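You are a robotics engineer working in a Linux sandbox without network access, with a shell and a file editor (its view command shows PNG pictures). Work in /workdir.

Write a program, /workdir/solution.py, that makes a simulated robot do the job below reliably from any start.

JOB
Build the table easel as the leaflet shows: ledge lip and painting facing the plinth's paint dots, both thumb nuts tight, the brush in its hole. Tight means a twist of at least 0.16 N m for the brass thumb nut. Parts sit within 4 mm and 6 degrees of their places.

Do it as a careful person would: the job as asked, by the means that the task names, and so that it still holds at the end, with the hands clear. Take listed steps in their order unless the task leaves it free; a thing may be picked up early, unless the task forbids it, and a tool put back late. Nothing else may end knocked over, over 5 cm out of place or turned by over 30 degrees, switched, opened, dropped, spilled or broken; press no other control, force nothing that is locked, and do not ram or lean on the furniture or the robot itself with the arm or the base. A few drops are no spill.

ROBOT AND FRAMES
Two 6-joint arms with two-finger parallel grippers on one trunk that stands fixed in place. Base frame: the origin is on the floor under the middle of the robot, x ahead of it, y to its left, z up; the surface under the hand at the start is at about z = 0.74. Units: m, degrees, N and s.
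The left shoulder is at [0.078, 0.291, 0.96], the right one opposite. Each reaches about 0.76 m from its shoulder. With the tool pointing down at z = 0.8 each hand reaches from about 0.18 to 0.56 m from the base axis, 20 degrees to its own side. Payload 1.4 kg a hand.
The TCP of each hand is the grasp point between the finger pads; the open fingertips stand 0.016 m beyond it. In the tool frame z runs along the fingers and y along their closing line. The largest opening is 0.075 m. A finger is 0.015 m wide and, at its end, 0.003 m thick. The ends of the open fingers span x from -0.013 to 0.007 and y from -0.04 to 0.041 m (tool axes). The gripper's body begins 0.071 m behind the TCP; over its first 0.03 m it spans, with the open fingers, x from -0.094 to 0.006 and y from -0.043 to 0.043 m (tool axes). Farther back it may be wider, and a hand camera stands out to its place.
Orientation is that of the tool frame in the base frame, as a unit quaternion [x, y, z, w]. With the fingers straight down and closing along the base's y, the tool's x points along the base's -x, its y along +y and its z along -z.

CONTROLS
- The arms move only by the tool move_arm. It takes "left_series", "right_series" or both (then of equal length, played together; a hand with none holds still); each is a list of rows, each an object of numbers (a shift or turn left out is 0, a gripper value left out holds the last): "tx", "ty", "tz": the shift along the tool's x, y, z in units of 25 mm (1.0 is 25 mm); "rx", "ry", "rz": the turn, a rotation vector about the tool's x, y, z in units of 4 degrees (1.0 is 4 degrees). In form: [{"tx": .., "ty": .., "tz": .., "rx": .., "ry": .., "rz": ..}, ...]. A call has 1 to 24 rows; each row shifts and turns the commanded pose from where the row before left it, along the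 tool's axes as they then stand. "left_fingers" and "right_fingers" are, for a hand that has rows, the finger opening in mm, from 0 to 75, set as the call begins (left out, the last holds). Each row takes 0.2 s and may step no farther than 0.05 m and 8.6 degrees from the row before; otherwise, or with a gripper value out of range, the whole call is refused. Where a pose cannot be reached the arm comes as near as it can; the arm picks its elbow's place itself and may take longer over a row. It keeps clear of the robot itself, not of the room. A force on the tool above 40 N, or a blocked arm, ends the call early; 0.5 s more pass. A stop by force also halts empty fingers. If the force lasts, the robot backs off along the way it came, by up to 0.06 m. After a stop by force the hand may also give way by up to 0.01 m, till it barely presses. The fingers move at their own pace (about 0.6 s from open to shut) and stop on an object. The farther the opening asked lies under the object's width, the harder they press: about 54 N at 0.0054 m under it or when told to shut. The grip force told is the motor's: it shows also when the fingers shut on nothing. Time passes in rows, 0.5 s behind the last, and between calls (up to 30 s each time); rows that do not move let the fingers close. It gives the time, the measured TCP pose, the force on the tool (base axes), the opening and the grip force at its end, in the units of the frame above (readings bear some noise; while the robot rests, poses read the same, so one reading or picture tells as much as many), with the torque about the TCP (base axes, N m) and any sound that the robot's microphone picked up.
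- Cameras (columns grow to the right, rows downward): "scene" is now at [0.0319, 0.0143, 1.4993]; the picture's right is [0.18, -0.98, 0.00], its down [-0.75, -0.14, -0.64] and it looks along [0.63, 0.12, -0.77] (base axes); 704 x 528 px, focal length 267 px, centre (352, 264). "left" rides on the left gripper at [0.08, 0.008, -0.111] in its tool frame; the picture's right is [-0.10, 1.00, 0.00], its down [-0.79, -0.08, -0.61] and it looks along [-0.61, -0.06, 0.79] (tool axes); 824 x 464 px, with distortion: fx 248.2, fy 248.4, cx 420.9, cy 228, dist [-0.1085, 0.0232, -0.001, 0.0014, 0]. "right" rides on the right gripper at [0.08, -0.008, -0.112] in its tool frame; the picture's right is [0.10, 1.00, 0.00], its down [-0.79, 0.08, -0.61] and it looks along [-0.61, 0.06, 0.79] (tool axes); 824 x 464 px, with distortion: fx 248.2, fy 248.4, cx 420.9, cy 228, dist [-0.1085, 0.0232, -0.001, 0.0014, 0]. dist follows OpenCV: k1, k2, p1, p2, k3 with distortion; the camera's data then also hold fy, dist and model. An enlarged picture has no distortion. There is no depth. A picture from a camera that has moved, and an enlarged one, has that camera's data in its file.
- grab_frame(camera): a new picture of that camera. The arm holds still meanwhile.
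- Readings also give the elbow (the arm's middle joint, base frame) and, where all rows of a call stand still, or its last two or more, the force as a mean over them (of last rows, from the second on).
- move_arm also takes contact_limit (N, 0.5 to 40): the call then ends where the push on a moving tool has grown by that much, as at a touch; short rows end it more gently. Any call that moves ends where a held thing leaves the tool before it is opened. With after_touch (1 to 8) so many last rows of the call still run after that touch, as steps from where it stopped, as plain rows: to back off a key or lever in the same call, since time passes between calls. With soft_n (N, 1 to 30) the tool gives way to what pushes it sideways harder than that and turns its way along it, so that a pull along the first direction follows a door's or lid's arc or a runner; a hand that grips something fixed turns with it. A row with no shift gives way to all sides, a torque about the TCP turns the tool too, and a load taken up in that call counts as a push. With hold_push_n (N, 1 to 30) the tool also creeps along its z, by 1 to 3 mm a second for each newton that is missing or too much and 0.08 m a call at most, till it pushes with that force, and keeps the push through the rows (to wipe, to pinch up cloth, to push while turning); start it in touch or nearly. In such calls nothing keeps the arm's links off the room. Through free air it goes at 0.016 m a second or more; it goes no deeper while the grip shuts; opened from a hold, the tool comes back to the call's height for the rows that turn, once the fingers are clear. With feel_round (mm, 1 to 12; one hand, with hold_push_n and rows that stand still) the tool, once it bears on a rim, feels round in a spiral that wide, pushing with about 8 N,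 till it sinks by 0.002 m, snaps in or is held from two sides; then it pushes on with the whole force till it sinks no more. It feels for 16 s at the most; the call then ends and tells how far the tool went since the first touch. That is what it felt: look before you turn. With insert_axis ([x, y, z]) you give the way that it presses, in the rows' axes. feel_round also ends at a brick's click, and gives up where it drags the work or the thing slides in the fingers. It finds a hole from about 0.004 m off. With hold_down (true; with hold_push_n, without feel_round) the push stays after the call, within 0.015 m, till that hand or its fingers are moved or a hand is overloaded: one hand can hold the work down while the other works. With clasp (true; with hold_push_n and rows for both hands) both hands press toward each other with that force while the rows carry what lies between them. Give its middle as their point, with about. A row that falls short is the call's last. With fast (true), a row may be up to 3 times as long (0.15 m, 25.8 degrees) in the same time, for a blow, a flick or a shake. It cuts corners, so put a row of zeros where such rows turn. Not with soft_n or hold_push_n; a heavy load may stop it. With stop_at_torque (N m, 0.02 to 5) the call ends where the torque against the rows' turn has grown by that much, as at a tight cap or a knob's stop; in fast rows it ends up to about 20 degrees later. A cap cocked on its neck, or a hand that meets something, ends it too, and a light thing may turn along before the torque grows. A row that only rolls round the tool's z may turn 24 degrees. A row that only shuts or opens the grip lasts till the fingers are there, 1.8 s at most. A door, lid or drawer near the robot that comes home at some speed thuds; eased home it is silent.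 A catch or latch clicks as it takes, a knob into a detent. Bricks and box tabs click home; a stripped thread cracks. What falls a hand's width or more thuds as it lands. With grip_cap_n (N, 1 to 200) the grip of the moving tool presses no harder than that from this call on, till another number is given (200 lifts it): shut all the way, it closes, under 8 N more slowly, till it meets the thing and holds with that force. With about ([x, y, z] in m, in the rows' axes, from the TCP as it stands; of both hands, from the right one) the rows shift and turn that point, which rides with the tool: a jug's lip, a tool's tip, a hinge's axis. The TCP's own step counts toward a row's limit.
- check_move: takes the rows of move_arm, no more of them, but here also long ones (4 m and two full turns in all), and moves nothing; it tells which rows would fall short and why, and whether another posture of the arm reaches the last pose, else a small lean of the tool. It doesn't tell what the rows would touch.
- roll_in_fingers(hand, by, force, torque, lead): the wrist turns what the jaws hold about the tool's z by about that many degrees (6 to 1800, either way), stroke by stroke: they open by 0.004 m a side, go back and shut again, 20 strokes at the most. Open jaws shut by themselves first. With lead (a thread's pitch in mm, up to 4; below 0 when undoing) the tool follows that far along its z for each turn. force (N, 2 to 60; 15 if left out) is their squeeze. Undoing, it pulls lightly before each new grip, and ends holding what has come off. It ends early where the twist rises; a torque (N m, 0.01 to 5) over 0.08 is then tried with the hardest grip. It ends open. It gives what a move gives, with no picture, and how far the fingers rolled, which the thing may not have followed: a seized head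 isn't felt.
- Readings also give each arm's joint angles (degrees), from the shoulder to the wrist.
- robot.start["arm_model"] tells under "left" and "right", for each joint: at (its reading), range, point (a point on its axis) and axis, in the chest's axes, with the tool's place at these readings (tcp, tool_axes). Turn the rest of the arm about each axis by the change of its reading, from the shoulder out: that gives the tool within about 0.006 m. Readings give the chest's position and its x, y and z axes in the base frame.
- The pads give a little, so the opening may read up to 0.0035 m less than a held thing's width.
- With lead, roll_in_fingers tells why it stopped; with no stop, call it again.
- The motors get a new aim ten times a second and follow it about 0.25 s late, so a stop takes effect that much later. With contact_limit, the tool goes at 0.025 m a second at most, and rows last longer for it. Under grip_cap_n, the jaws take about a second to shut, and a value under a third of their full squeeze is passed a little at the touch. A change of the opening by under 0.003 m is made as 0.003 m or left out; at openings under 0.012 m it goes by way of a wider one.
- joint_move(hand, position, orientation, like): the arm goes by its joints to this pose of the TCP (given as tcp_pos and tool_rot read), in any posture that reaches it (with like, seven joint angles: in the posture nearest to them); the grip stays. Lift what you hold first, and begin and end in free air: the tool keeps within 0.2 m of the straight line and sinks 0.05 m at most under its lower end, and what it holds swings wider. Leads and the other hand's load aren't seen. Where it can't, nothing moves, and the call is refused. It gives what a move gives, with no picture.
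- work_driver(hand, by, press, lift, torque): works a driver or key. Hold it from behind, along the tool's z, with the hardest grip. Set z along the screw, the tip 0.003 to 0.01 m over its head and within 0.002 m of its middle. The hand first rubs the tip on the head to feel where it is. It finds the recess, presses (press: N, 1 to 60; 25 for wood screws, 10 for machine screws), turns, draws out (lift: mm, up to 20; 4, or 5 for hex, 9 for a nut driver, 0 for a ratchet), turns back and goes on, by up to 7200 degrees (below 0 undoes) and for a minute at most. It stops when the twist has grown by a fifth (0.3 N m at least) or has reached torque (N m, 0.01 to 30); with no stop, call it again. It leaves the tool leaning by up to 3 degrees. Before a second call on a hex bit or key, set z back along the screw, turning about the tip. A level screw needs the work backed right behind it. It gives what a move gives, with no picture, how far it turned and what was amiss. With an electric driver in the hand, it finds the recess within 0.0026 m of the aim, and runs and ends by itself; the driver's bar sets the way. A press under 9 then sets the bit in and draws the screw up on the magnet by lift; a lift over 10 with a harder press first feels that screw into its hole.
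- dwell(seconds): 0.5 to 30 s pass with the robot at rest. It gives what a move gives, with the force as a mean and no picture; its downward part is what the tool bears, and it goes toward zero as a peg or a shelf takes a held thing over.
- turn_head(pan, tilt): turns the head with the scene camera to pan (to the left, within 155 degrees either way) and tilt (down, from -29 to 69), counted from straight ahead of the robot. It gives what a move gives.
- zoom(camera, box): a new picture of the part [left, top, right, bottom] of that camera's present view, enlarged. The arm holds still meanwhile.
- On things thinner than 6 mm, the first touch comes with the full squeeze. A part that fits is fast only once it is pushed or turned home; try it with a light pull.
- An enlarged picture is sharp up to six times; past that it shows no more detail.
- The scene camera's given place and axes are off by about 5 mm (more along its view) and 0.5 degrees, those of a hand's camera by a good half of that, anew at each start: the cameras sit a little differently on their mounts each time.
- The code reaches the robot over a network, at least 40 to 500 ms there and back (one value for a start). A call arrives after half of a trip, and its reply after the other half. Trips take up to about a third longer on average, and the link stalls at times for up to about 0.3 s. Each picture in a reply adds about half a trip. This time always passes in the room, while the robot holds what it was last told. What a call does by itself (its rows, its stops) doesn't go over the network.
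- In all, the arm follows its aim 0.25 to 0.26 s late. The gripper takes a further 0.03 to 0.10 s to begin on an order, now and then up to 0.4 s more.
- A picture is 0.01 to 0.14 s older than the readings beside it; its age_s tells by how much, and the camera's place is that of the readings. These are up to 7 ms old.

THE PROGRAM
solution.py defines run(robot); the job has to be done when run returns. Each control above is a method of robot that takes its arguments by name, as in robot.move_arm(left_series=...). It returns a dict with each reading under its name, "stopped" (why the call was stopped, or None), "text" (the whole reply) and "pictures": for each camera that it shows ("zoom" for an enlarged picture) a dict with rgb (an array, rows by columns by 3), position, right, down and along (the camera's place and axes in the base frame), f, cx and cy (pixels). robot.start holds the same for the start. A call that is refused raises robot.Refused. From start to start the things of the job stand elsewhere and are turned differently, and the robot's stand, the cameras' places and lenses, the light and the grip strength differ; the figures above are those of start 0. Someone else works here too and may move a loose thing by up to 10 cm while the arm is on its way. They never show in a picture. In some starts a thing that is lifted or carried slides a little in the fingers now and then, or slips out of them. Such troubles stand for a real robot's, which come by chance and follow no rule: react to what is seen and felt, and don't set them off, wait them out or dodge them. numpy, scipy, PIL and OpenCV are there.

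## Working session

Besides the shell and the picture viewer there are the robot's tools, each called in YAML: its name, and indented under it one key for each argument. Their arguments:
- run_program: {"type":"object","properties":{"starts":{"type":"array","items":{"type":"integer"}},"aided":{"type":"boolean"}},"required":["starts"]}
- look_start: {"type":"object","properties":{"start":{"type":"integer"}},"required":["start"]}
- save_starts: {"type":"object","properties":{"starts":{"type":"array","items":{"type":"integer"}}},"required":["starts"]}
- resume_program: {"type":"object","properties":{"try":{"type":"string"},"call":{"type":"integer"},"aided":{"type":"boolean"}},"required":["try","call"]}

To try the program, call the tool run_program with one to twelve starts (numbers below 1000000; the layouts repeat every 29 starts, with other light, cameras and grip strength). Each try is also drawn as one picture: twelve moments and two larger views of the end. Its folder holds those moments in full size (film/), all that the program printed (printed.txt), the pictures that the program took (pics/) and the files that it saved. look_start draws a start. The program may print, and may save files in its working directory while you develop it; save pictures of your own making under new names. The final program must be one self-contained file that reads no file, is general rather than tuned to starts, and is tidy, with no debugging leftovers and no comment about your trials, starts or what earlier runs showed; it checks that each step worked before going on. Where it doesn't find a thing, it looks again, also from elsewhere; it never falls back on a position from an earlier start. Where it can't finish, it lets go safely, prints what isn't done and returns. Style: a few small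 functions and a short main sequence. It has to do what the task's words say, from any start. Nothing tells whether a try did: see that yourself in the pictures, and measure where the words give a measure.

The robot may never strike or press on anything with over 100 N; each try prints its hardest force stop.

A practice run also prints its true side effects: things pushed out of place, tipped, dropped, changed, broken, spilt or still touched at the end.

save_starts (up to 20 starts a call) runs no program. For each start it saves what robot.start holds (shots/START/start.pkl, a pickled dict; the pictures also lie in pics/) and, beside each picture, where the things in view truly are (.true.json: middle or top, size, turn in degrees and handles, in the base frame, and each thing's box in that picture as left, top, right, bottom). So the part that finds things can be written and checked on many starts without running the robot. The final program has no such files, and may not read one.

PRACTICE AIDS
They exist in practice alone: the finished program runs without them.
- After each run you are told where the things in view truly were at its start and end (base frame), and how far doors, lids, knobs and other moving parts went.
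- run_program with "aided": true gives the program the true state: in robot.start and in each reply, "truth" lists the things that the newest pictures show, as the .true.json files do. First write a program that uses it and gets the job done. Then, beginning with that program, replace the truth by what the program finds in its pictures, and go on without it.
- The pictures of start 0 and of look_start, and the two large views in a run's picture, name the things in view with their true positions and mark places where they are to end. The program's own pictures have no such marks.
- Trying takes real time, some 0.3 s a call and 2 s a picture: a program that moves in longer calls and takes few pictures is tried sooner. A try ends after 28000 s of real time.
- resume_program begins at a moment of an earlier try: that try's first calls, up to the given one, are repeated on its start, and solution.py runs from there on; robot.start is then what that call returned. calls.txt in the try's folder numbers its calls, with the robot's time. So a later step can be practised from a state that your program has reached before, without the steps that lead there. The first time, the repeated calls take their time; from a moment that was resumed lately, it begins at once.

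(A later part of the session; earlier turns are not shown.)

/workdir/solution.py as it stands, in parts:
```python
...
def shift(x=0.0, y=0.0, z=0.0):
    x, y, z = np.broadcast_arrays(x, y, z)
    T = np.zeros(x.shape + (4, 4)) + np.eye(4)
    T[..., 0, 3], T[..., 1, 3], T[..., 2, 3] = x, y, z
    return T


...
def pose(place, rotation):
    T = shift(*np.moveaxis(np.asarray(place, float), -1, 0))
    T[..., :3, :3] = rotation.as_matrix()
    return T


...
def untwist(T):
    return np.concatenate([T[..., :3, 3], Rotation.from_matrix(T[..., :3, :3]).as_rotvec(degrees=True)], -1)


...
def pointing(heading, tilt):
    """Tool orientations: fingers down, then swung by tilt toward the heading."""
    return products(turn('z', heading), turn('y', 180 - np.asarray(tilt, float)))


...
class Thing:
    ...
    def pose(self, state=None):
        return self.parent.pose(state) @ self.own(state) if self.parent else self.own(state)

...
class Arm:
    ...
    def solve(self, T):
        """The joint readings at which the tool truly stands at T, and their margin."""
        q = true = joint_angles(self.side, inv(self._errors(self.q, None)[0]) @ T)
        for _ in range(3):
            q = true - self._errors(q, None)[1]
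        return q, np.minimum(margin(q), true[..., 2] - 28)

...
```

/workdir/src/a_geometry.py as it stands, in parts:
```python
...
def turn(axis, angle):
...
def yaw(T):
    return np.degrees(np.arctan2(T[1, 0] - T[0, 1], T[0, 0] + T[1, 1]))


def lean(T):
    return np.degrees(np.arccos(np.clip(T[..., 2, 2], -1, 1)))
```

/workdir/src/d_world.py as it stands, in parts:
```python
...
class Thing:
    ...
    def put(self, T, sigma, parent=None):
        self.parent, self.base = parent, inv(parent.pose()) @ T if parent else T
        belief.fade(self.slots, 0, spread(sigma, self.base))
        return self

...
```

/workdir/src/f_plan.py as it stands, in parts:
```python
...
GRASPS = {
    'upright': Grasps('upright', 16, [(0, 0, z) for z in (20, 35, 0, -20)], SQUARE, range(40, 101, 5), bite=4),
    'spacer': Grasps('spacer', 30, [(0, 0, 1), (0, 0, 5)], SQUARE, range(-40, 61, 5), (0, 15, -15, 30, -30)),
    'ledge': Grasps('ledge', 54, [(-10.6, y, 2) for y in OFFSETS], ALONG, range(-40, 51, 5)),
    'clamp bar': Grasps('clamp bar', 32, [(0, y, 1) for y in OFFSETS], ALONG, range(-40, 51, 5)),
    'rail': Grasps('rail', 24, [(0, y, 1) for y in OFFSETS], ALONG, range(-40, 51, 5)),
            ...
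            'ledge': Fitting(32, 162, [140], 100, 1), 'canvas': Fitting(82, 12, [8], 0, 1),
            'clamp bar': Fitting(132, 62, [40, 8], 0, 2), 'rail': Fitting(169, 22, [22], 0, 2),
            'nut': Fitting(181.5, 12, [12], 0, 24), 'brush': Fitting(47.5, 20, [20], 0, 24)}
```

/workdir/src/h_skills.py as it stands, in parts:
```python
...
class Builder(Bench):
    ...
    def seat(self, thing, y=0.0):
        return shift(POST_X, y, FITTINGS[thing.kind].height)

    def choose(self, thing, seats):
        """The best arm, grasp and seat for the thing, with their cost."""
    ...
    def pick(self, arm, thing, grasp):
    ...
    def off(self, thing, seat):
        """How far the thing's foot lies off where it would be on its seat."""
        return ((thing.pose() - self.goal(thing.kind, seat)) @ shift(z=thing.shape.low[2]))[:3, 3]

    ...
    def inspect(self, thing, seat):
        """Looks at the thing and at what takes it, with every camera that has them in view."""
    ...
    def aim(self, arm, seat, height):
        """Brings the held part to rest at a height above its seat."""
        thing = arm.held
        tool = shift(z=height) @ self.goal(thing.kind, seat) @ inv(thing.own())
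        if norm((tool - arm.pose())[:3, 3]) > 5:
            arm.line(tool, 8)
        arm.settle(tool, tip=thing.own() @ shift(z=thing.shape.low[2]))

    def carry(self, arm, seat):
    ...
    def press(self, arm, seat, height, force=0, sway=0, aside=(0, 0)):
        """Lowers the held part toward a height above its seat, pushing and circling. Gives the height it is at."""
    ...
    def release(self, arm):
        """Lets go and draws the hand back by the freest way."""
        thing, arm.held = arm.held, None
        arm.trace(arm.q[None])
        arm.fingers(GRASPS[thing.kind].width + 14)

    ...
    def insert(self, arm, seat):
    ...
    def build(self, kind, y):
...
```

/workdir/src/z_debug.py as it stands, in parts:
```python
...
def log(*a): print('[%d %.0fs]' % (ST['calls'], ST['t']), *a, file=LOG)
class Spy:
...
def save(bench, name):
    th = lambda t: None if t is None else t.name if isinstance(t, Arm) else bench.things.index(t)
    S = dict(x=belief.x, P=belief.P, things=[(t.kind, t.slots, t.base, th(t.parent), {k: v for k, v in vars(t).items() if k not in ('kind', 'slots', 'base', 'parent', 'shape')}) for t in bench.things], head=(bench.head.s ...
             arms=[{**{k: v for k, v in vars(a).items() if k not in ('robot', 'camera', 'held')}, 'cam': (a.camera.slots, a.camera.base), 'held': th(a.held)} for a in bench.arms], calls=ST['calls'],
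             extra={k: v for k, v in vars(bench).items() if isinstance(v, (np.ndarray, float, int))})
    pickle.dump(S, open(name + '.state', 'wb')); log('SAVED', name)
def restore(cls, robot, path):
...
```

```bash
cd /workdir; cat src/z_debug.py; cat dev/e1.py dev/e3.py dev/build.sh dev/lg dev/m.py dev/z.py; ls runs/021_start15 | head -30; dev/lg runs/021_start15 | head -70
```

```text
# ======== DEBUG ========
import pickle, time, os, sys, traceback
np.set_printoptions(precision=1, suppress=True, linewidth=200, formatter={'float_kind': lambda v: '%.1f' % v})
LOG = open('log.txt', 'w', buffering=1); ST = dict(calls=0, t=0, pics=0, truth=None, n=0)
def log(*a): print('[%d %.0fs]' % (ST['calls'], ST['t']), *a, file=LOG)
class Spy:
    def __init__(s, r): s.r = r; s.start = r.start; s.Refused = r.Refused
    def __getattr__(s, n):
        def f(**k):
            out = getattr(s.r, n)(**k); ST['calls'] += 1; ST['t'] = out.get('time_s', ST['t'])
            if out.get('pictures'): ST['pic'] = list(out['pictures'].values())[0]; ST['truth'] = out.get('truth')
            odd = {a: b for a, b in out.items() if not a.startswith(('left_', 'right_', 'chest', 'head', 'left joints', 'right joints')) and a not in ('text', 'time_s', 'pictures', 'truth', 'stopped') and n == 'move_arm'}
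            if odd or out.get('stopped'): log('   REPLY', n, out.get('stopped'), odd)
            return out
        return f
_vi = View.__init__
def _v(self, picture, camera):
    _vi(self, picture, camera); self.im = picture['rgb'].copy(); ST['pics'] += 1; self.no = ST['pics']; self.pic = picture
View.__init__ = _v
_sg = sighting
def sighting(view, thing, T, cov, bodies):
    out = _sg(view, thing, T, cov, bodies); ST.setdefault('sg', []).append((out, view, T, bodies)); return out
def _draw(view, thing, T, bodies, col):
    e = thing.shape.edges[showing(thing.shape.edges, T)]; e = e[sight_test(view, view.camera, thing.shape, bodies)(T, e[:, 0])]
    for x, y in view.pixels(apply(T, e[:, 0])): cv2.circle(view.im, (int(x * 16), int(y * 16)), 12, col, -1, cv2.LINE_AA, 4)
    cv2.imwrite('v%03d.jpg' % view.no, view.im[..., ::-1])
def _data(view, thing, out, bodies):
    here = inv(view.camera.pose())
    with open('fits.pkl', 'ab') as f: pickle.dump((view.no, thing.kind, view.camera.kind, out, {k: v for k, v in view.pic.items() if k != 'rgb'}, view.camera.parent.q if view.camera.parent else None, thing.parent is not None and thing.parent is view.camera.parent, view.camera.pose(), thing.pose()), f)
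_ob = Bench.observe
def _o(self, thing, view, *a, **k):
    ST['sg'] = []; before = thing.pose(); ok = _ob(self, thing, view, *a, **k)
    out, _, T, bodies = max(ST['sg'], key=lambda s: s[0][0]); d = untwist(inv(T) @ out[1])
    d = np.r_[before[:3, :3] @ d[:3], before[:3, :3] @ d[3:]]
    log('  obs', thing.kind, view.camera.kind, 'v%d' % view.no, 'OK' if ok else 'FAIL', '%.2f' % out[0], d, '->', thing.pose()[:3, 3])
    if not ok: _draw(view, thing, T, bodies, (0, 255, 255))
    _draw(view, thing, out[1], bodies, (255, 0, 255) if ok else (255, 0, 0)); _data(view, thing, out, bodies); return ok
Bench.observe = _o
_se = search
def search(thing, views, centre, reach, bodies, *a, **k):
    ST['sg'] = []; sc = _se(thing, views, centre, reach, bodies, *a, **k)
    log('  search', thing.kind, views[0].camera.kind, 'v%d' % views[0].no, '%.2f' % sc, None if thing.base is None else untwist(thing.pose()))
    if thing.base is not None:
        for v in views: _draw(v, thing, inv(v.camera.pose()) @ thing.pose(), bodies, (255, 0, 255))
    return sc
_st = Arm.settle
def _s(self, T, *a, **k):
    c = ST['calls']; r = _st(self, T, *a, **k); log('  settle', ST['calls'] - c, (self.pose() - T)[:3, 3], untwist(inv(T) @ self.pose())[3:], 'droop', self.droop); return r
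Arm.settle = _s
_pr = Builder.press
def _p(self, arm, seat, *a, **k):
    r = _pr(self, arm, seat, *a, **k); t = arm.held
    log('  press', np.array(a[:3]), k, '->', self.off(t, seat), untwist(inv(self.goal(t.kind, seat)) @ t.pose())[3:], arm.reply[arm.name + '_ft_force']); return r
Builder.press = _p
_in = Builder.inspect
def _i(self, t, seat):
    r = _in(self, t, seat); log('  inspect', t.kind, r, self.off(t, seat), untwist(inv(self.goal(t.kind, seat)) @ t.pose())[3:]); return r
Builder.inspect = _i
def save(bench, name):
    th = lambda t: None if t is None else t.name if isinstance(t, Arm) else bench.things.index(t)
    S = dict(x=belief.x, P=belief.P, things=[(t.kind, t.slots, t.base, th(t.parent), {k: v for k, v in vars(t).items() if k not in ('kind', 'slots', 'base', 'parent', 'shape')}) for t in bench.things], head=(bench.head.slots, bench.head.base), lenses={k: vars(v) for k, v in bench.lenses.items()},
             arms=[{**{k: v for k, v in vars(a).items() if k not in ('robot', 'camera', 'held')}, 'cam': (a.camera.slots, a.camera.base), 'held': th(a.held)} for a in bench.arms], calls=ST['calls'],
             extra={k: v for k, v in vars(bench).items() if isinstance(v, (np.ndarray, float, int))})
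    pickle.dump(S, open(name + '.state', 'wb')); log('SAVED', name)
def restore(cls, robot, path):
    S = pickle.load(open(path, 'rb')); b = cls.__new__(cls); b.robot = robot; belief.x, belief.P = S['x'], S['P']; ST['calls'] = S['calls']; vars(b).update(S['extra'])
    def mk(kind, slots, base, parent=None):
        t = Thing.__new__(Thing); t.kind, t.shape, t.slots, t.base, t.parent = kind, SHAPES.get(kind), slots, base, parent; t.seat = None; return t
    b.things = [mk(*t[:3]) for t in S['things']]; b.head = mk('scene', *S['head']); b.arms = []; b.lenses = {}
    for k, v in S['lenses'].items(): b.lenses[k] = Lens.__new__(Lens); vars(b.lenses[k]).update(v)
    for d in S['arms']:
        a = Arm.__new__(Arm); vars(a).update(d); a.robot = robot; a.camera = mk(a.name, *d['cam'], a); a.held = None if d['held'] is None else b.things[d['held']]; b.arms.append(a)
    for t, d in zip(b.things, S['things']): t.parent = None if d[3] is None else b.arms[d[3] == 'right'] if isinstance(d[3], str) else b.things[d[3]]; vars(t).update(d[4])
    b.plinth, b.parts = b.things[0], b.things[2:2 + len(PARTS)]
    return b
def run(robot):
    robot=Spy(robot);t0=time.process_time()
    try:
        b=Bench(robot);b.survey();log('cpu',time.process_time()-t0)
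        for a in b.arms: b.calibrate(a);log(a.name,belief.x[a.slots],belief.x[a.camera.slots])
        log('head',belief.x[b.head.slots],b.plinth.pose()[:3,3]);save(b,'cal');log('cpu',time.process_time()-t0)
        a=b.arms[1]
        for k in range(3):
            T=shift(b.plinth.pose()[0,3]-40+30*k,b.plinth.pose()[1,3]-60,860+20*k)@pointing(40*k,25+10*k)[0]
            b.go(a,a.solve(T)[0]);log('go',(a.pose()-T)[:3,3]);a.settle(T)
            T=shift(z=-25)@T;a.line(T,5);log('line',(a.pose()-T)[:3,3]);a.settle(T)
            b.observe(b.plinth,b.look(a.camera,b.plinth))
    except Exception: log(traceback.format_exc());print('EXC')
def run(robot):
    robot=Spy(robot)
    try:
        b=restore(Builder,robot,'/workdir/runs/020_start15/done_canvas0.state')
        b.parts[0].seat=shift(z=-2)@b.parts[0].seat
        for k,y in (('clamp bar',0),('rail',0)): b.build(k,y)
    except Exception: log(traceback.format_exc());print('EXC')
#!/bin/bash
cd /workdir/src; cat [a-y]_*.py z_debug.py ${1:+../dev/$1} > ../solution.py; python3 -m py_compile ../solution.py && wc -l ../solution.py
#!/bin/bash
# compact log: lg RUN [pattern to drop]
f=$(ls -d /workdir/runs/$1* | head -1)/log.txt; grep -v "obs.* OK \|${2:-zzzz}" $f | cut -c1-170
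# usage: m.py run cols scale items...   item: N (overlay), fN (film frame), pNAME
from util import *
run=glob.glob('/workdir/runs/'+sys.argv[1]+'*')[0] if '_' not in sys.argv[1] else '/workdir/runs/'+sys.argv[1];ims=[]
for a in sys.argv[4:]:
    f=sorted(glob.glob(run+'/film/*'))[int(a[1:])] if a[0]=='f' else glob.glob(run+'/pics/'+a[1:]+'*.png')[0] if a[0]=='p' else run+'/v%03d.jpg'%int(a) if a.isdigit() else run+'/'+a
    ims.append(Image.open(f).convert('RGB'))
mont(ims,int(sys.argv[2]),scale=float(sys.argv[3]))
# usage: z.py run no x0 y0 x1 y1 scale : enlarged crop with the fitted outline
from off import *
run=glob.glob('/workdir/runs/'+sys.argv[1]+'*')[0] if '_' not in sys.argv[1] else '/workdir/runs/'+sys.argv[1]
def fits(run):
    f=open(run+'/fits.pkl','rb');R=[]
    while True:
        try: R.append(pickle.load(f))
        except EOFError: return R
def picof(run,no): return loadpic([p for p in sorted(glob.glob(run+'/pics/*.png'),key=lambda p:int(os.path.basename(p).split('_')[0])) if not os.path.basename(p).startswith('000')][no-1])
if __name__=='__main__':
  ims=[]
  for spec in sys.argv[2:]:
    no,x0,y0,x1,y1,s=map(int,spec.split(','));p=picof(run,no);v=Lens(p)
    im=cv2.resize((255*(p['rgb']/255.)**.7).astype(np.uint8),None,fx=s,fy=s,interpolation=cv2.INTER_CUBIC)
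    for r in fits(run):
        if r[0]==no and r[3][0]>0: draw(im,v,SHAPES[r[1]],r[3][1],(255,0,255),s)
    ims.append(im[y0*s:y1*s,x0*s:x1*s])
  mont(ims,len(ims))
calls.txt
film
film.png
fits.pkl
held_clamp bar0.state
log.txt
pics
printed.txt
solution.py
v001.jpg
v002.jpg
v003.jpg
v004.jpg
v005.jpg
v006.jpg
v007.jpg
v008.jpg
v009.jpg
v010.jpg
v011.jpg
v012.jpg
v013.jpg
v014.jpg
v015.jpg
v016.jpg
v017.jpg
v018.jpg
v019.jpg
v020.jpg
v021.jpgls: cannot access '/workdir/runs/runs/021_start15*': No such file or directory
grep: /log.txt: No such file or directory
```

```bash
cd /workdir; dev/lg 021_start15 | head -50; ls start0/pics; cat shots/0/pics/*scene*.true.json | head -c 3500
```

```text
[315 0s] PLAN clamp bar 0 0.16666666666666666 left [-0.0 2.1 8.7 119.3 119.3 -15.7]
[320 579s]   obs clamp bar left v1 FAIL 0.29 [2.9 0.3 7.8 0.2 0.1 -0.6] -> [430.8 372.4 764.0]
[322 583s]   search clamp bar scene v2 0.96 [435.2 386.9 762.8 0.2 -0.1 161.8]
[322 583s] PLAN clamp bar 0 0.4666666666666667 left [-0.0 17.1 8.7 119.3 119.3 -15.7]
[331 598s] SAVED held_clamp bar0
[335 609s]   obs upright scene v6 FAIL 0.00 [0.0 0.0 0.0 -0.0 -0.0 -0.0] -> [393.7 -38.9 848.2]
[336 609s]   obs upright left v7 FAIL 0.00 [-0.0 -0.0 0.0 -0.0 0.0 0.0] -> [393.8 -38.9 848.2]
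[337 609s]   inspect clamp bar 3 [-0.5 0.9 77.0] [0.1 0.1 0.2]
[339 615s]   settle 1 [-0.3 -0.1 -2.4] [0.2 0.3 -0.1] droop [-0.2 -0.8 0.5 -0.1 -0.0 -0.2]
[340 615s]   obs upright scene v9 FAIL 0.00 [-0.0 -0.0 0.0 -0.0 0.0 -0.0] -> [393.7 -38.8 848.0]
[341 615s]   obs upright left v10 FAIL 0.00 [0.0 -0.0 -0.0 -0.0 0.0 0.0] -> [392.3 131.6 847.6]
[341 615s]   obs upright left v10 FAIL 0.00 [-0.0 0.0 -0.0 0.0 -0.0 0.0] -> [393.7 -38.8 848.0]
[342 615s]   inspect clamp bar 3 [1.2 1.1 40.4] [0.3 0.1 0.1]
[346 626s]   settle 4 [-0.0 0.0 -0.1] [0.0 0.1 0.1] droop [-0.1 -0.8 -0.0 0.2 -0.1 -0.2]
[347 626s]   obs upright scene v12 FAIL 0.00 [-0.0 0.0 -0.0 0.0 -0.0 -0.0] -> [393.7 -38.8 848.0]
[348 626s]   obs upright left v13 FAIL 0.00 [0.0 0.0 -0.0 0.0 -0.0 0.0] -> [392.2 131.6 847.8]
[348 626s]   obs upright left v13 FAIL 0.00 [-0.0 0.0 0.0 0.0 -0.0 0.0] -> [393.7 -38.8 848.0]
[349 626s]   inspect clamp bar 3 [0.6 0.6 43.5] [0.1 -0.1 -0.1]
[350 629s]   press [32] {} -> [0.6 -0.2 31.0] [-0.0 -0.2 -0.1] [1.8, -0.9, -0.5]
[351 629s]   obs upright scene v15 FAIL 0.00 [0.0 -0.0 0.0 -0.0 0.0 -0.0] -> [393.7 -38.8 848.0]
[352 629s]   obs upright left v16 FAIL 0.00 [0.0 0.0 -0.0 0.0 -0.0 0.0] -> [393.7 -38.8 848.0]
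[353 629s]   inspect clamp bar 3 [0.8 -0.1 31.1] [-0.0 -0.2 -0.1]
[354 633s]   press [16.1 0.0 0.0] {} -> [0.8 -0.3 19.6] [-0.1 -0.3 -0.1] [0.1, -0.7, 0.9]
[355 635s]   press [10  0  0] {} -> [1.1 -0.5 13.7] [-0.2 -0.4 -0.1] [-0.4, -0.2, 0.8]
[356 638s]   settle 1 [0.4 0.0 2.5] [-0.2 -0.1 0.1] droop [-0.1 -0.7 0.0 0.1 -0.2 -0.2]
[357 638s]   obs upright scene v18 FAIL 0.00 [-0.0 0.0 -0.0 0.0 -0.0 0.0] -> [393.7 -38.8 848.0]
[358 638s]   obs upright left v19 FAIL 0.00 [-0.0 -0.0 0.0 0.0 -0.0 -0.0] -> [393.7 -38.8 848.0]
[359 638s]   inspect clamp bar 3 [0.9 -0.5 14.7] [-0.2 -0.3 -0.1]
[361 644s]   settle 2 [0.1 -0.3 1.4] [-0.2 -0.1 0.2] droop [-0.1 -0.5 0.2 0.1 -0.2 -0.1]
[362 644s]   obs upright scene v21 FAIL 0.00 [0.0 0.0 -0.0 0.0 0.0 0.0] -> [393.7 -38.8 848.0]
[363 644s]   obs upright left v22 FAIL 0.00 [0.0 0.0 -0.0 -0.0 -0.0 -0.0] -> [393.7 -38.8 847.9]
[364 644s]   inspect clamp bar 3 [1.4 -0.1 13.3] [-0.2 -0.3 -0.0]
[365 647s]   settle 1 [0.2 0.2 2.4] [-0.0 0.0 0.0] droop [-0.1 -0.5 0.3 -0.1 -0.2 -0.1]
[366 647s]   obs upright scene v24 FAIL 0.00 [0.0 0.0 0.0 -0.0 0.0 0.0] -> [393.7 -38.8 847.9]
[367 647s]   obs upright left v25 FAIL 0.00 [-0.0 -0.0 0.0 0.0 -0.0 -0.0] -> [393.8 -38.8 847.9]
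[368 647s]   inspect clamp bar 3 [0.9 0.0 14.4] [-0.1 -0.1 -0.1]
[369 651s]   press [0] {} -> [0.5 -1.0 4.1] [-0.2 -0.3 -0.1] [2.1, -1.7, 5.5]
[370 654s]   press [0.0 1.0 2.5] {} -> [1.3 0.1 4.4] [-0.2 -0.6 0.2] [2.5, -2.6, 3.4]
[371 654s]   obs upright scene v27 FAIL 0.00 [0.0 0.0 0.0 -0.0 0.0 0.0] -> [393.7 -38.8 847.9]
[372 654s]   obs upright left v28 FAIL 0.00 [0.0 0.0 0.0 0.0 -0.0 0.0] -> [393.8 -38.8 847.9]
[373 654s]   inspect clamp bar 3 [1.8 -0.0 4.5] [-0.2 -0.7 0.2]
[376 662s]   settle 2 [0.2 -0.3 1.1] [-0.1 -0.1 0.1] droop [-0.2 -0.4 0.0 0.0 -0.2 -0.1]
[377 662s]   obs upright scene v30 FAIL 0.00 [0.0 0.0 -0.0 -0.0 -0.0 0.0] -> [393.8 -38.8 847.9]
[378 662s]   obs upright left v31 FAIL 0.00 [0.0 -0.0 -0.0 0.0 -0.0 -0.0] -> [393.8 -38.8 847.9]
[379 662s]   inspect clamp bar 3 [1.1 -0.1 13.0] [-0.1 -0.2 -0.1]
[381 668s]   settle 2 [-0.1 -0.3 -0.7] [-0.0 -0.0 -0.0] droop [-0.3 -0.3 -0.1 0.2 -0.2 -0.1]
[382 668s]   obs upright scene v33 FAIL 0.00 [-0.0 0.0 0.0 0.0 -0.0 -0.0] -> [393.8 -38.8 847.9]
[383 668s]   obs upright left v34 FAIL 0.00 [0.0 -0.0 0.0 -0.0 -0.0 0.0] -> [393.8 -38.8 847.9]
[384 668s]   inspect clamp bar 3 [0.6 0.4 10.9] [-0.0 -0.0 0.1]
[385 671s]   press [0] {} -> [0.3 0.2 4.4] [-0.1 -0.2 0.1] [1.2, -1.3, 4.7]
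000_left.json
000_left.png
000_right.json
000_right.png
000_scene.json
000_scene.png
{"time_s": 0.0, "things": [{"name": "easel upright", "centre": [0.368, -0.175, 0.764], "size": [0.016, 0.016, 0.206], "yaw": -134.0, "tilt": 90, "foot_top_z": [0.756, 0.772], "box": [398, 339, 472, 359]}, {"name": "square spacer", "centre": [0.298, 0.166, 0.752], "size": [0.03, 0.03, 0.024], "yaw": 79.0, "tilt": 0, "foot_top_z": [0.74, 0.764], "box": [305, 346, 320, 362]}, {"name": "easel upright", "centre": [0.428, -0.177, 0.764], "size": [0.016, 0.016, 0.206], "yaw": -134.0, "tilt": 90, "foot_top_z": [0.756, 0.772], "box": [400, 321, 471, 340]}, {"name": "square spacer", "centre": [0.48, -0.169, 0.76], "size": [0.03, 0.03, 0.024], "yaw": -75.0, "tilt": 0, "foot_top_z": [0.748, 0.772], "box": [425, 310, 439, 322]}, {"name": "easel ledge", "centre": [0.352, 0.435, 0.766], "size": [0.216, 0.054, 0.02], "yaw": -90.0, "tilt": 0, "foot_top_z": [0.756, 0.776], "box": [191, 305, 264, 335]}, {"name": "painted canvas", "centre": [0.579, 0.435, 0.798], "size": [0.13, 0.012, 0.1], "yaw": -90.0, "tilt": 0, "foot_top_z": [0.748, 0.848], "box": [242, 249, 278, 268]}, {"name": "grooved clamp bar", "centre": [0.433, 0.435, 0.764], "size": [0.216, 0.032, 0.016], "yaw": -90.0, "tilt": 0, "foot_top_z": [0.756, 0.772], "box": [208, 287, 272, 308]}, {"name": "top rail", "centre": [0.503, 0.435, 0.761], "size": [0.216, 0.024, 0.01], "yaw": -90.0, "tilt": 0, "foot_top_z": [0.756, 0.766], "box": [220, 272, 269, 287]}, {"name": "chubby brush", "centre": [0.566, -0.239, 0.815], "size": [0.012, 0.012, 0.135], "yaw": -92.0, "tilt": 0, "foot_top_z": [0.748, 0.883], "box": [452, 273, 466, 297]}, {"name": "brass thumb nut", "centre": [0.337, 0.046, 0.747], "size": [0.028, 0.028, 0.015], "yaw": -134.0, "tilt": 0, "foot_top_z":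 [0.74, 0.755], "box": [351, 343, 361, 354]}, {"name": "brass thumb nut", "centre": [0.602, -0.174, 0.755], "size": [0.028, 0.028, 0.015], "yaw": -7.0, "tilt": 0, "foot_top_z": [0.748, 0.763], "box": [428, 281, 437, 289]}, {"name": "easel plinth", "centre": [0.475, 0.145, 0.753], "size": [0.22, 0.14, 0.026], "yaw": -90.0, "tilt": 0, "foot_top_z": [0.74, 0.766], "box": [293, 282, 370, 329]}, {"name": "upright board", "centre": [0.448, -0.175, 0.755], "size": [0.26, 0.32, 0.03], "yaw": -92.0, "tilt": 0, "foot_top_z": [0.74, 0.77], "box": [384, 279, 481, 392]}, {"name": "ledge board", "centre": [0.448, 0.435, 0.751], "size": [0.26, 0.32, 0.022], "yaw": -90.0, "tilt": 0, "foot_top_z": [0.74, 0.762], "box": [182, 262, 279, 350]}]}
```

View /workdir/runs/021_start15/film.png

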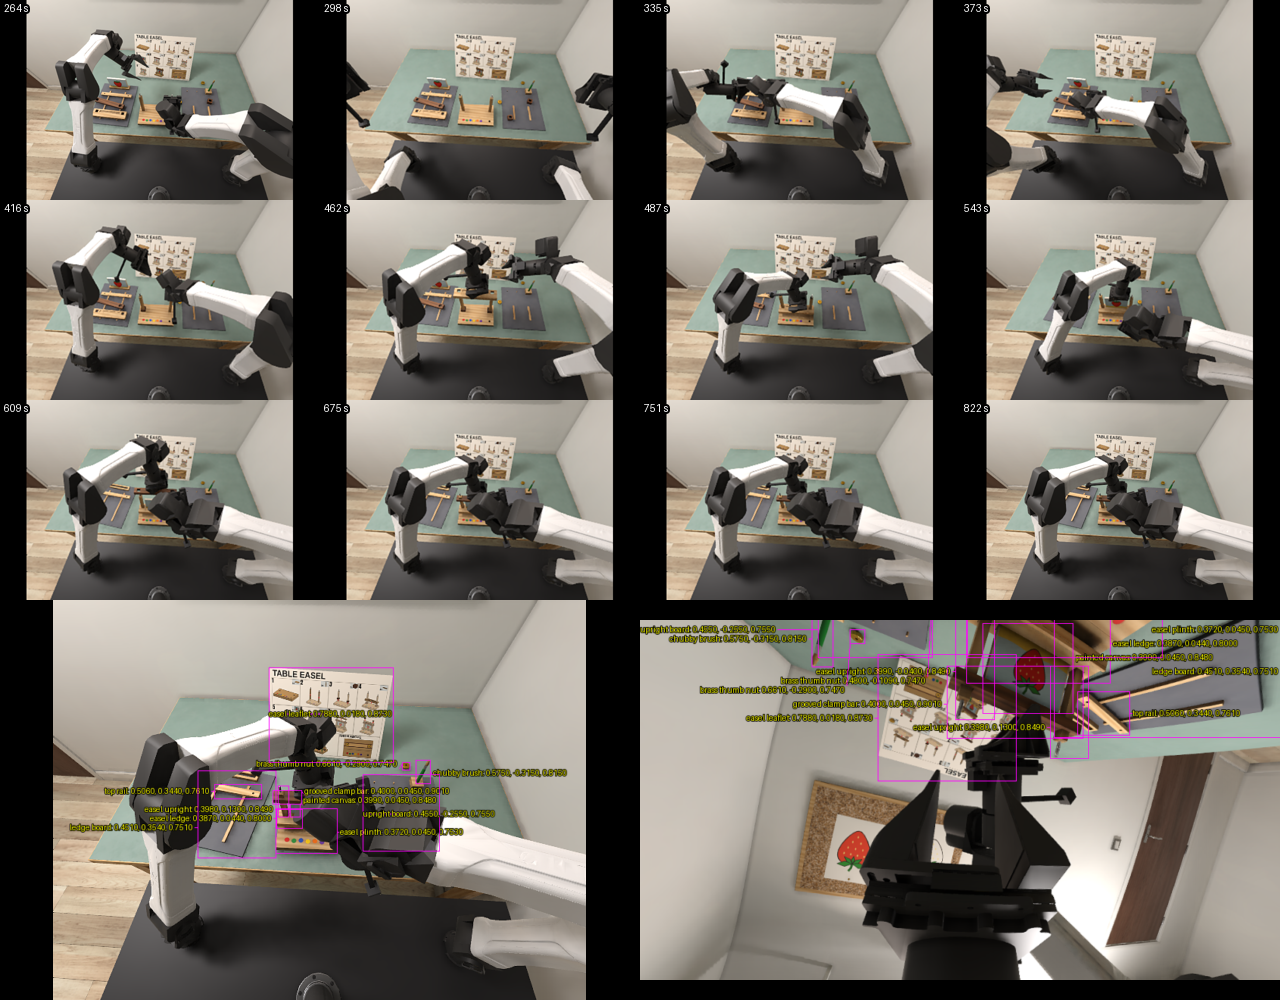

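```bash
cd /workdir; sed -i "s/'clamp bar': Fitting(132, 62, \[40, 8\], 0, 2)/'clamp bar': Fitting(135, 58, [37, 5], 0, 2)/" src/f_plan.py
cat > dev/e3.py <<'E'
def run(robot):
    robot=Spy(robot)
    try:
        b=restore(Builder,robot,'/workdir/runs/021_start15/held_clamp bar0.state')
        a=b.arms[0];b.insert(a,b.seat(a.held));save(b,'done_clamp')
        for k,y in (('rail',0),): b.build(k,y)
    except Exception: log(traceback.format_exc());print('EXC')
E
dev/build.sh e3.py; ls start0/ pics | head; ls runs/021_start15/pics | head -3
```

```text
1343 ../solution.py
pics:

start0/:
pics
369_zoom.json
369_zoom.png
375_zoom.json
```

resume_program:
  try: "021_start15"
  call: 331

```text
start 15: the program ran to its end; ended at 706 s after 72 calls; force stops 0; side effects: none; picture: runs/022_start15/film.png
truly, at the start (base frame, m): easel upright middle [0.375, -0.258, 0.764], turned -80.0 degrees; square spacer middle [0.336, -0.154, 0.76], turned -88.0 degrees; easel upright middle [0.435, -0.258, 0.764], turned -80.0 degrees; square spacer middle [0.491, -0.312, 0.76], turned -105.0 degrees; easel ledge middle [0.355, 0.344, 0.766], turned -93.0 degrees; painted canvas middle [0.582, 0.331, 0.798], turned -93.0 degrees; grooved clamp bar middle [0.436, 0.369, 0.764], turned -103.0 degrees; top rail middle [0.506, 0.335, 0.761], turned -93.0 degrees; chubby brush middle [0.575, -0.315, 0.815], turned -90.0 degrees; brass thumb nut middle [0.48, -0.109, 0.747], turned 41.0 degrees; brass thumb nut middle [0.661, -0.29, 0.747], turned 60.0 degrees; easel plinth middle [0.475, 0.045, 0.753], turned -90.0 degrees; upright board middle [0.455, -0.255, 0.755], turned -90.0 degrees; ledge board middle [0.451, 0.338, 0.751], turned -93.0 degrees
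truly, at the end (base frame, m): easel upright middle [0.397, 0.129, 0.849], turned 0.0 degrees; easel upright middle [0.398, -0.041, 0.849], turned 0.0 degrees; easel ledge middle [0.387, 0.044, 0.8], turned -90.0 degrees; painted canvas middle [0.399, 0.044, 0.848], turned -90.0 degrees; grooved clamp bar middle [0.398, 0.044, 0.901], turned 90.0 degrees; top rail middle [0.398, 0.044, 0.931], turned -89.0 degrees; chubby brush middle [0.575, -0.315, 0.815], turned -90.0 degrees; brass thumb nut middle [0.661, -0.29, 0.747], turned 60.0 degrees; easel plinth middle [0.372, 0.045, 0.753], turned -90.0 degrees; ledge board middle [0.451, 0.354, 0.751], turned -100.0 degrees; upright board middle [0.455, -0.255, 0.755], turned -90.0 degrees; easel leaflet middle [0.788, 0.018, 0.873], turned -93.0 degrees
```

```bash
cd /workdir; dev/lg 022_start15 "FAIL 0.00" | cut -c1-140; tail -20 runs/022_start15/log.txt | cut -c1-150
```

```text
[337 610s]   inspect clamp bar 3 [-1.2 4.2 72.7] [0.3 0.4 0.3]
[342 622s]   settle 4 [-0.3 1.4 -3.0] [0.2 0.3 -0.1] droop [-0.1 -0.8 -0.1 0.3 -0.2 -0.1]
[345 622s]   inspect clamp bar 3 [-0.6 1.4 36.6] [0.4 0.3 -0.0]
[346 626s]   settle 1 [-0.4 -0.1 1.2] [0.1 0.1 0.1] droop [-0.1 -0.8 0.1 0.1 -0.2 -0.1]
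[349 626s]   inspect clamp bar 3 [0.1 0.5 41.5] [0.1 -0.1 -0.0]
[350 630s]   press [29] {} -> [-0.1 0.6 27.4] [0.1 -0.0 0.0] [3.2, -1.0, 0.0]
[353 630s]   inspect clamp bar 3 [0.2 0.6 27.3] [0.1 -0.0 0.1]
[354 634s]   press [12.3 0.0 0.0] {} -> [-0.5 -0.6 13.6] [-0.1 -0.2 -0.2] [0.6, -0.6, 0.1]
[355 636s]   press [7 0 0] {} -> [-0.5 -0.6 10.2] [-0.1 -0.2 -0.0] [-0.6, -0.8, -0.3]
[355 636s]   settle 0 [-0.5 -0.6 1.1] [-0.2 -0.1 0.1] droop [-0.1 -0.8 0.1 0.1 -0.2 -0.1]
[358 636s]   inspect clamp bar 3 [0.2 0.1 10.2] [-0.2 -0.2 0.0]
[359 640s]   press [-3] {} -> [-1.0 -0.3 0.5] [-0.1 -0.2 -0.0] [0.5, 0.6, 2.2]
[362 640s]   inspect clamp bar 3 [0.2 -0.1 1.1] [-0.2 -0.5 0.0]
[368 646s]   inspect clamp bar 3 [0.2 -0.3 0.3] [0.1 0.4 0.2]
[368 646s] SAVED done_clamp
[368 646s] PLAN rail 0 0.3612304034538894 left [-0.0 2.1 8.7 119.3 119.3 -15.7]
[372 658s]   obs rail left v22 FAIL 0.37 [6.9 8.2 -12.2 0.8 -0.6 0.0] -> [501.7 339.1 761.4]
[374 664s]   search rail scene v23 0.89 [501.8 347.3 760.0 0.1 -1.6 -8.5]
[374 664s] PLAN rail 0 0.44602009117306896 left [-0.0 2.1 8.7 119.3 119.3 -15.7]
[383 680s] SAVED held_rail0
[388 688s]   inspect rail 3 [-1.9 -0.4 39.2] [-0.1 1.3 -0.4]
[389 692s]   settle 0 [0.2 -0.6 0.1] [0.1 -0.0 -0.1] droop [-0.1 -0.8 0.1 0.1 -0.2 -0.1]
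[392 692s]   inspect rail 3 [0.3 -0.5 25.4] [0.0 0.3 -0.1]
[393 695s]   press [14] {} -> [-0.7 -0.1 15.3] [-0.4 -0.2 -0.0] [1.0, -1.1, -0.7]
[396 695s]   inspect rail 3 [0.1 0.3 15.2] [-0.5 -0.2 0.0]
[397 699s]   press [0.2 0.0 0.0] {} -> [0.1 -0.0 0.3] [-0.2 -0.3 0.0] [2.2, -1.4, 0.5]
[403 704s]   inspect rail 3 [0.4 0.0 -2.8] [-0.1 0.1 0.2]
[403 704s] SAVED done_rail0
[394 695s]   obs rail scene v33 OK 0.81 [-0.3 -0.6 -0.9 0.0 0.1 0.1] -> [392.5 46.2 950.3]
[395 695s]   obs upright left v34 FAIL 0.00 [-0.0 -0.0 0.0 -0.0 0.0 -0.0] -> [392.6 131.4 847.3]
[395 695s]   obs upright left v34 FAIL 0.00 [0.0 0.0 -0.0 0.0 0.0 -0.0] -> [394.1 -38.9 847.8]
[395 695s]   obs rail left v34 OK 0.84 [-0.1 -0.8 -0.2 -0.0 -0.0 0.2] -> [393.3 46.6 950.0]
[396 695s]   obs upright right v35 OK 0.76 [-0.5 0.1 -1.1 -0.1 0.1 0.0] -> [392.6 131.4 847.3]
[396 695s]   obs upright right v35 OK 0.85 [-0.6 0.4 -0.9 0.2 0.1 -0.0] -> [394.1 -38.9 847.8]
[396 695s]   obs rail right v35 OK 0.89 [-0.2 -0.1 0.2 0.1 0.3 0.4] -> [393.2 46.6 950.2]
[396 695s]   inspect rail 3 [0.1 0.3 15.2] [-0.5 -0.2 0.0]
[397 699s]   press [0.2 0.0 0.0] {} -> [0.1 -0.0 0.3] [-0.2 -0.3 0.0] [2.2, -1.4, 0.5]
[401 704s]   obs upright scene v36 OK 0.82 [-0.0 0.4 0.2 0.0 0.1 0.0] -> [392.7 131.4 847.3]
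[401 704s]   obs upright scene v36 OK 0.76 [-0.1 0.6 -0.5 0.1 -0.2 -0.3] -> [394.1 -38.9 847.7]
[401 704s]   obs rail scene v36 OK 0.81 [-0.4 -0.4 -3.4 -0.2 0.1 0.1] -> [392.7 46.1 933.6]
[402 704s]   obs upright left v37 OK 0.70 [1.1 1.6 -0.1 -0.1 0.1 0.1] -> [392.7 131.4 847.4]
[402 704s]   obs upright left v37 OK 0.85 [1.2 -0.5 1.0 -0.0 0.1 0.1] -> [394.1 -38.9 847.9]
[402 704s]   obs rail left v37 OK 0.96 [1.6 0.8 -2.2 0.2 0.1 0.1] -> [393.5 46.4 932.3]
[403 704s]   obs upright right v38 OK 0.86 [0.3 0.6 2.0 0.1 -0.1 0.1] -> [392.7 131.4 847.6]
[403 704s]   obs upright right v38 OK 0.80 [-0.1 0.3 1.6 0.1 0.1 0.1] -> [394.1 -38.9 848.0]
[403 704s]   obs rail right v38 OK 0.85 [0.4 -0.4 -0.1 -0.2 -0.0 0.1] -> [393.5 46.3 932.2]
[403 704s]   inspect rail 3 [0.4 0.0 -2.8] [-0.1 0.1 0.2]
[403 704s] SAVED done_rail0
```

```bash
cd /workdir; sed -i "s/'rail': Fitting(169, 22, \[22\], 0, 2)/'rail': Fitting(165, 26, [26], 0, 2)/; s/'nut': Fitting(181.5, 12, \[12\], 0, 24)/'nut': Fitting(177.5, 16, [16], 0, 24)/" src/f_plan.py
cat > /tmp/a.py <<'E'
import sys;sys.path.insert(0,'/workdir')
import os;os.chdir('/tmp')
from solution import *
import solution as S
class R: start=None
b=restore(Builder,None,'/workdir/runs/022_start15/done_rail0.state')
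for t in b.things: print(t.kind,None if t.base is None else untwist(t.pose()))
for a in b.arms:
  for y in (-85,85):
    for z in (955,985):
      T=shift(393,45+y,z)@pointing(np.arange(-180,180,30),0)
      q,room=a.solve(T);print(a.name,y,z,room)
for x in (340,365,390,420):
  for y in (-90,0,100,200,280):
    T=shift(x,y,957)@pointing(np.arange(-180,180,30),0)
    print(x,y,b.arms[0].solve(T)[1],b.arms[1].solve(T)[1])
E
export OMP_NUM_THREADS=1 OPENBLAS_NUM_THREADS=1; python3 /tmp/a.py
```

```text
plinth [368.5 46.1 766.0 0.0 0.0 0.5]
deck [0.0 0.0 0.0 0.0 0.0 0.0]
canvas [393.9 46.0 848.3 0.0 -0.0 0.3]
brush [575.4 -313.1 815.5 0.1 -0.0 -172.0]
clamp bar [393.6 45.8 901.7 0.1 0.3 0.7]
ledge [393.6 46.3 797.0 -0.1 0.8 0.4]
rail [393.5 46.3 932.2 -0.1 0.1 0.6]
upright [392.7 131.4 847.5 -0.0 -0.1 90.8]
upright [394.1 -38.9 848.0 -0.2 -0.1 90.6]
spacer [392.4 131.1 779.0 -0.1 0.4 90.4]
spacer [394.3 -38.7 778.8 -0.1 0.0 89.9]
nut [657.2 -288.0 750.1 -1.1 -1.9 4.2]
nut [476.2 -107.1 750.1 1.4 -0.2 15.9]
room [474.1 48.7 740.0 0.0 0.0 0.2]
bar board [578.1 335.0 740.0 0.0 0.0 -3.0]
upright board [572.8 -312.1 740.0 0.0 0.0 0.2]
leaflet [786.4 20.9 740.0 0.0 0.0 -2.9]
left -85 955 [-11.2 -3.0 -14.9 -14.9 -14.9 -14.9 -14.9 -14.9 -2.5 -14.8 -47.3 -43.7]
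left -85 985 [-11.3 -17.9 -16.7 -15.7 -15.2 -15.2 -15.8 -16.7 -18.0 -14.7 -47.3 -43.7]
left 85 955 [-30.4 2.2 14.5 12.2 10.2 9.2 9.9 11.8 14.1 6.1 -26.2 -59.8]
left 85 985 [-30.4 2.2 7.6 5.1 2.8 1.7 2.4 4.6 7.2 6.1 -26.2 -59.8]
right -85 955 [-17.9 -51.0 -39.6 -7.1 10.5 6.7 2.6 0.1 0.9 4.4 8.5 11.9]
right -85 985 [-17.9 -51.0 -39.5 -7.0 3.1 -1.5 -7.3 -12.7 -10.6 -4.6 0.7 4.7]
right 85 955 [-14.8 -35.6 -55.8 -23.4 -14.8 -14.8 -14.8 -14.8 -14.8 -14.8 -14.8 -14.8]
right 85 985 [-15.1 -35.7 -55.8 -23.4 -14.8 -14.8 -14.8 -14.8 -14.8 -14.8 -14.8 -14.8]
340 -90 [-2.1 -14.9 -14.9 -14.9 -14.9 -14.9 -14.9 -14.9 -2.4 -24.1 -56.9 -34.2] [-18.2 -52.1 -37.7 -4.7 17.2 15.6 14.1 13.2 13.5 14.8 16.5 14.0]
340 0 [-9.1 10.8 7.4 3.7 1.1 1.4 4.2 7.9 11.3 -15.6 -48.6 -41.9] [-7.9 -40.8 -49.6 -16.6 12.5 9.4 5.9 3.4 3.2 5.4 8.8 12.1]
340 100 [-20.6 11.7 15.9 14.3 13.0 12.7 13.4 14.9 16.5 -2.3 -35.3 -54.5] [-0.3 -32.3 -58.8 -26.1 -2.8 -14.8 -14.8 -14.8 -14.8 -14.8 -14.8 -14.8]
340 200 [-37.8 -4.0 18.5 17.9 17.1 16.6 16.7 17.4 18.1 15.5 -16.7 -51.1] [-14.8 -26.5 -58.9 -32.7 -14.8 -14.8 -14.8 -14.8 -14.8 -14.8 -14.8 -14.8]
340 280 [-55.9 -20.9 11.9 18.6 18.1 17.7 17.5 17.8 18.3 18.7 0.8 -32.8] [-14.8 -23.1 -55.1 -36.7 -14.8 -14.8 -14.8 -14.8 -14.8 -14.8 -14.8 -14.8]
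365 -90 [-5.0 -14.9 -14.9 -14.9 -14.9 -14.9 -14.9 -14.9 -14.9 -21.7 -54.3 -36.8] [-21.1 -54.8 -35.3 -2.6 15.6 13.5 11.6 10.7 11.2 12.9 15.0 11.1]
365 0 [-11.9 8.6 4.3 -0.9 -5.5 -5.6 -1.0 4.2 8.5 -13.1 -45.9 -44.7] [-10.8 -43.6 -46.9 -14.1 9.9 6.0 1.3 -2.3 -2.3 1.4 6.0 10.0]
365 100 [-23.4 8.9 14.5 12.4 10.7 10.1 11.0 12.8 14.9 -0.3 -32.9 -57.1] [-6.4 -35.0 -56.2 -23.6 -14.8 -14.8 -14.8 -14.8 -14.8 -14.8 -14.8 -14.8]
365 200 [-39.8 -6.2 17.9 16.8 15.7 15.0 15.1 15.9 17.1 16.4 -15.6 -49.5] [-14.8 -28.9 -62.8 -30.5 -14.8 -14.8 -14.8 -14.8 -14.8 -14.8 -14.8 -14.8]
365 280 [-56.4 -21.8 10.8 18.0 17.1 16.4 16.1 16.5 17.4 18.2 0.4 -32.8] [-14.8 -25.2 -57.3 -34.7 -14.8 -14.8 -14.8 -14.8 -14.8 -14.8 -14.8 -14.8]
390 -90 [-14.9 -14.9 -14.9 -14.9 -14.9 -14.9 -14.9 -14.9 -14.9 -19.5 -51.9 -39.3] [-23.6 -57.2 -33.2 -0.7 13.5 10.8 8.4 7.3 8.1 10.3 13.0 8.6]
390 0 [-14.5 5.7 -0.1 -10.7 -14.9 -14.9 -14.9 -1.3 4.9 -10.9 -43.5 -47.3] [-13.4 -46.2 -44.5 -11.9 6.6 1.1 -7.1 -14.8 -14.8 -5.5 2.1 7.2]
390 100 [-25.9 6.4 12.5 9.8 7.5 6.7 7.7 10.1 12.8 1.5 -30.9 -59.5] [-14.8 -37.4 -53.8 -21.4 -14.8 -14.8 -14.8 -14.8 -14.8 -14.8 -14.8 -14.8]
390 200 [-41.5 -8.1 16.8 15.3 13.7 12.7 12.8 13.9 15.5 17.0 -14.6 -48.2] [-14.8 -31.1 -60.6 -28.4 -14.8 -14.8 -14.8 -14.8 -14.8 -14.8 -14.8 -14.8]
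390 280 [-56.8 -22.6 9.9 16.9 15.6 14.5 14.1 14.7 15.9 17.2 0.1 -32.8] [-14.8 -27.3 -59.3 -32.7 -14.8 -14.8 -14.8 -14.8 -14.8 -14.8 -14.8 -14.8]
420 -90 [-14.9 -14.9 -14.9 -14.9 -14.9 -14.9 -14.9 -14.9 -14.9 -17.0 -49.3 -42.1] [-26.3 -59.7 -31.0 1.2 10.0 6.3 2.8 1.3 2.8 6.2 9.9 5.9]
420 0 [-17.4 0.6 -14.9 -14.9 -14.9 -14.9 -14.9 -14.9 -2.0 -8.6 -40.9 -50.1] [-16.3 -49.0 -41.9 -9.5 0.5 -14.8 -14.8 -14.8 -14.8 -14.8 -6.3 2.7]
420 100 [-28.5 3.7 9.4 5.7 2.1 0.5 2.0 5.5 9.2 3.4 -28.8 -62.1] [-14.8 -40.2 -51.2 -18.9 -14.8 -14.8 -14.8 -14.8 -14.8 -14.8 -14.8 -14.8]
420 200 [-43.2 -10.1 14.9 12.7 10.5 9.0 9.0 10.6 12.8 15.0 -13.6 -46.8] [-14.8 -33.7 -58.1 -26.0 -14.8 -14.8 -14.8 -14.8 -14.8 -14.8 -14.8 -14.8]
420 280 [-57.2 -23.4 9.0 14.9 12.9 11.3 10.7 11.6 13.3 15.3 -0.2 -32.9] [-14.8 -29.7 -62.3 -30.4 -14.8 -14.8 -14.8 -14.8 -14.8 -14.8 -14.8 -14.8]
```

```bash
cd /workdir; cat > dev/e3.py <<'E'
def run(robot):
    robot=Spy(robot)
    try:
        b=restore(Builder,robot,'/workdir/runs/022_start15/done_rail0.state')
        b.parts[4].seat=shift(z=0)@b.parts[4].seat
        thing=b.parts[10]
        cost,arm,grasp,seat=b.choose(thing,[b.seat(thing,-85)])
        log('PLAN',cost,arm.name,untwist(GRASPS['nut'].held[grasp]),lean(GRASPS['nut'].held[grasp]))
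        while not b.pick(arm,thing,grasp): cost,arm,grasp,seat=b.choose(thing,[b.seat(thing,-85)])
        seat,lowest=b.carry(arm,seat);b.inspect(thing,seat)
        for _ in range(3):
            b.aim(arm,seat,20);b.inspect(thing,seat)
            if norm(b.off(thing,seat)[:2])<.7: break
        b.seat_now=seat;save(b,'above')
        b.press(arm,seat,6);b.inspect(thing,seat)
        b.press(arm,seat,6,1,2);b.inspect(thing,seat)
        log(untwist(arm.pose()),lean(arm.pose()),yaw(arm.pose()@turn('y',180)),arm.q);save(b,'onstud')
        b.release(arm);thing.put(thing.pose(),[1,1,2,2,2,0],b.plinth);b.inspect(thing,seat);save(b,'released')
    except Exception: log(traceback.format_exc());print('EXC')
E
dev/build.sh e3.py
```

```text
1355 ../solution.py
```

resume_program:
  try: "022_start15"
  call: 403

```text
start 15: the program ran to its end; ended at 986 s after 136 calls; force stops 0; side effects: none; picture: runs/023_start15/film.png
truly, at the start (base frame, m): easel upright middle [0.375, -0.258, 0.764], turned -80.0 degrees; square spacer middle [0.336, -0.154, 0.76], turned -88.0 degrees; easel upright middle [0.435, -0.258, 0.764], turned -80.0 degrees; square spacer middle [0.491, -0.312, 0.76], turned -105.0 degrees; easel ledge middle [0.355, 0.344, 0.766], turned -93.0 degrees; painted canvas middle [0.582, 0.331, 0.798], turned -93.0 degrees; grooved clamp bar middle [0.436, 0.369, 0.764], turned -103.0 degrees; top rail middle [0.506, 0.335, 0.761], turned -93.0 degrees; chubby brush middle [0.575, -0.315, 0.815], turned -90.0 degrees; brass thumb nut middle [0.48, -0.109, 0.747], turned 41.0 degrees; brass thumb nut middle [0.661, -0.29, 0.747], turned 60.0 degrees; easel plinth middle [0.475, 0.045, 0.753], turned -90.0 degrees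; upright board middle [0.455, -0.255, 0.755], turned -90.0 degrees; ledge board middle [0.451, 0.338, 0.751], turned -93.0 degrees
truly, at the end (base frame, m): easel upright middle [0.398, -0.04, 0.849], turned 1.0 degrees; easel ledge middle [0.387, 0.044, 0.8], turned -90.0 degrees; grooved clamp bar middle [0.398, 0.044, 0.901], turned 90.0 degrees; top rail middle [0.398, 0.045, 0.931], turned -90.0 degrees; chubby brush middle [0.575, -0.315, 0.815], turned -90.0 degrees; brass thumb nut middle [0.398, -0.04, 0.95], turned 48.0 degrees; brass thumb nut middle [0.661, -0.29, 0.747], turned 60.0 degrees; easel plinth middle [0.372, 0.045, 0.753], turned -90.0 degrees; upright board middle [0.455, -0.255, 0.755], turned -90.0 degrees; easel leaflet middle [0.788, 0.018, 0.873], turned -93.0 degrees
```

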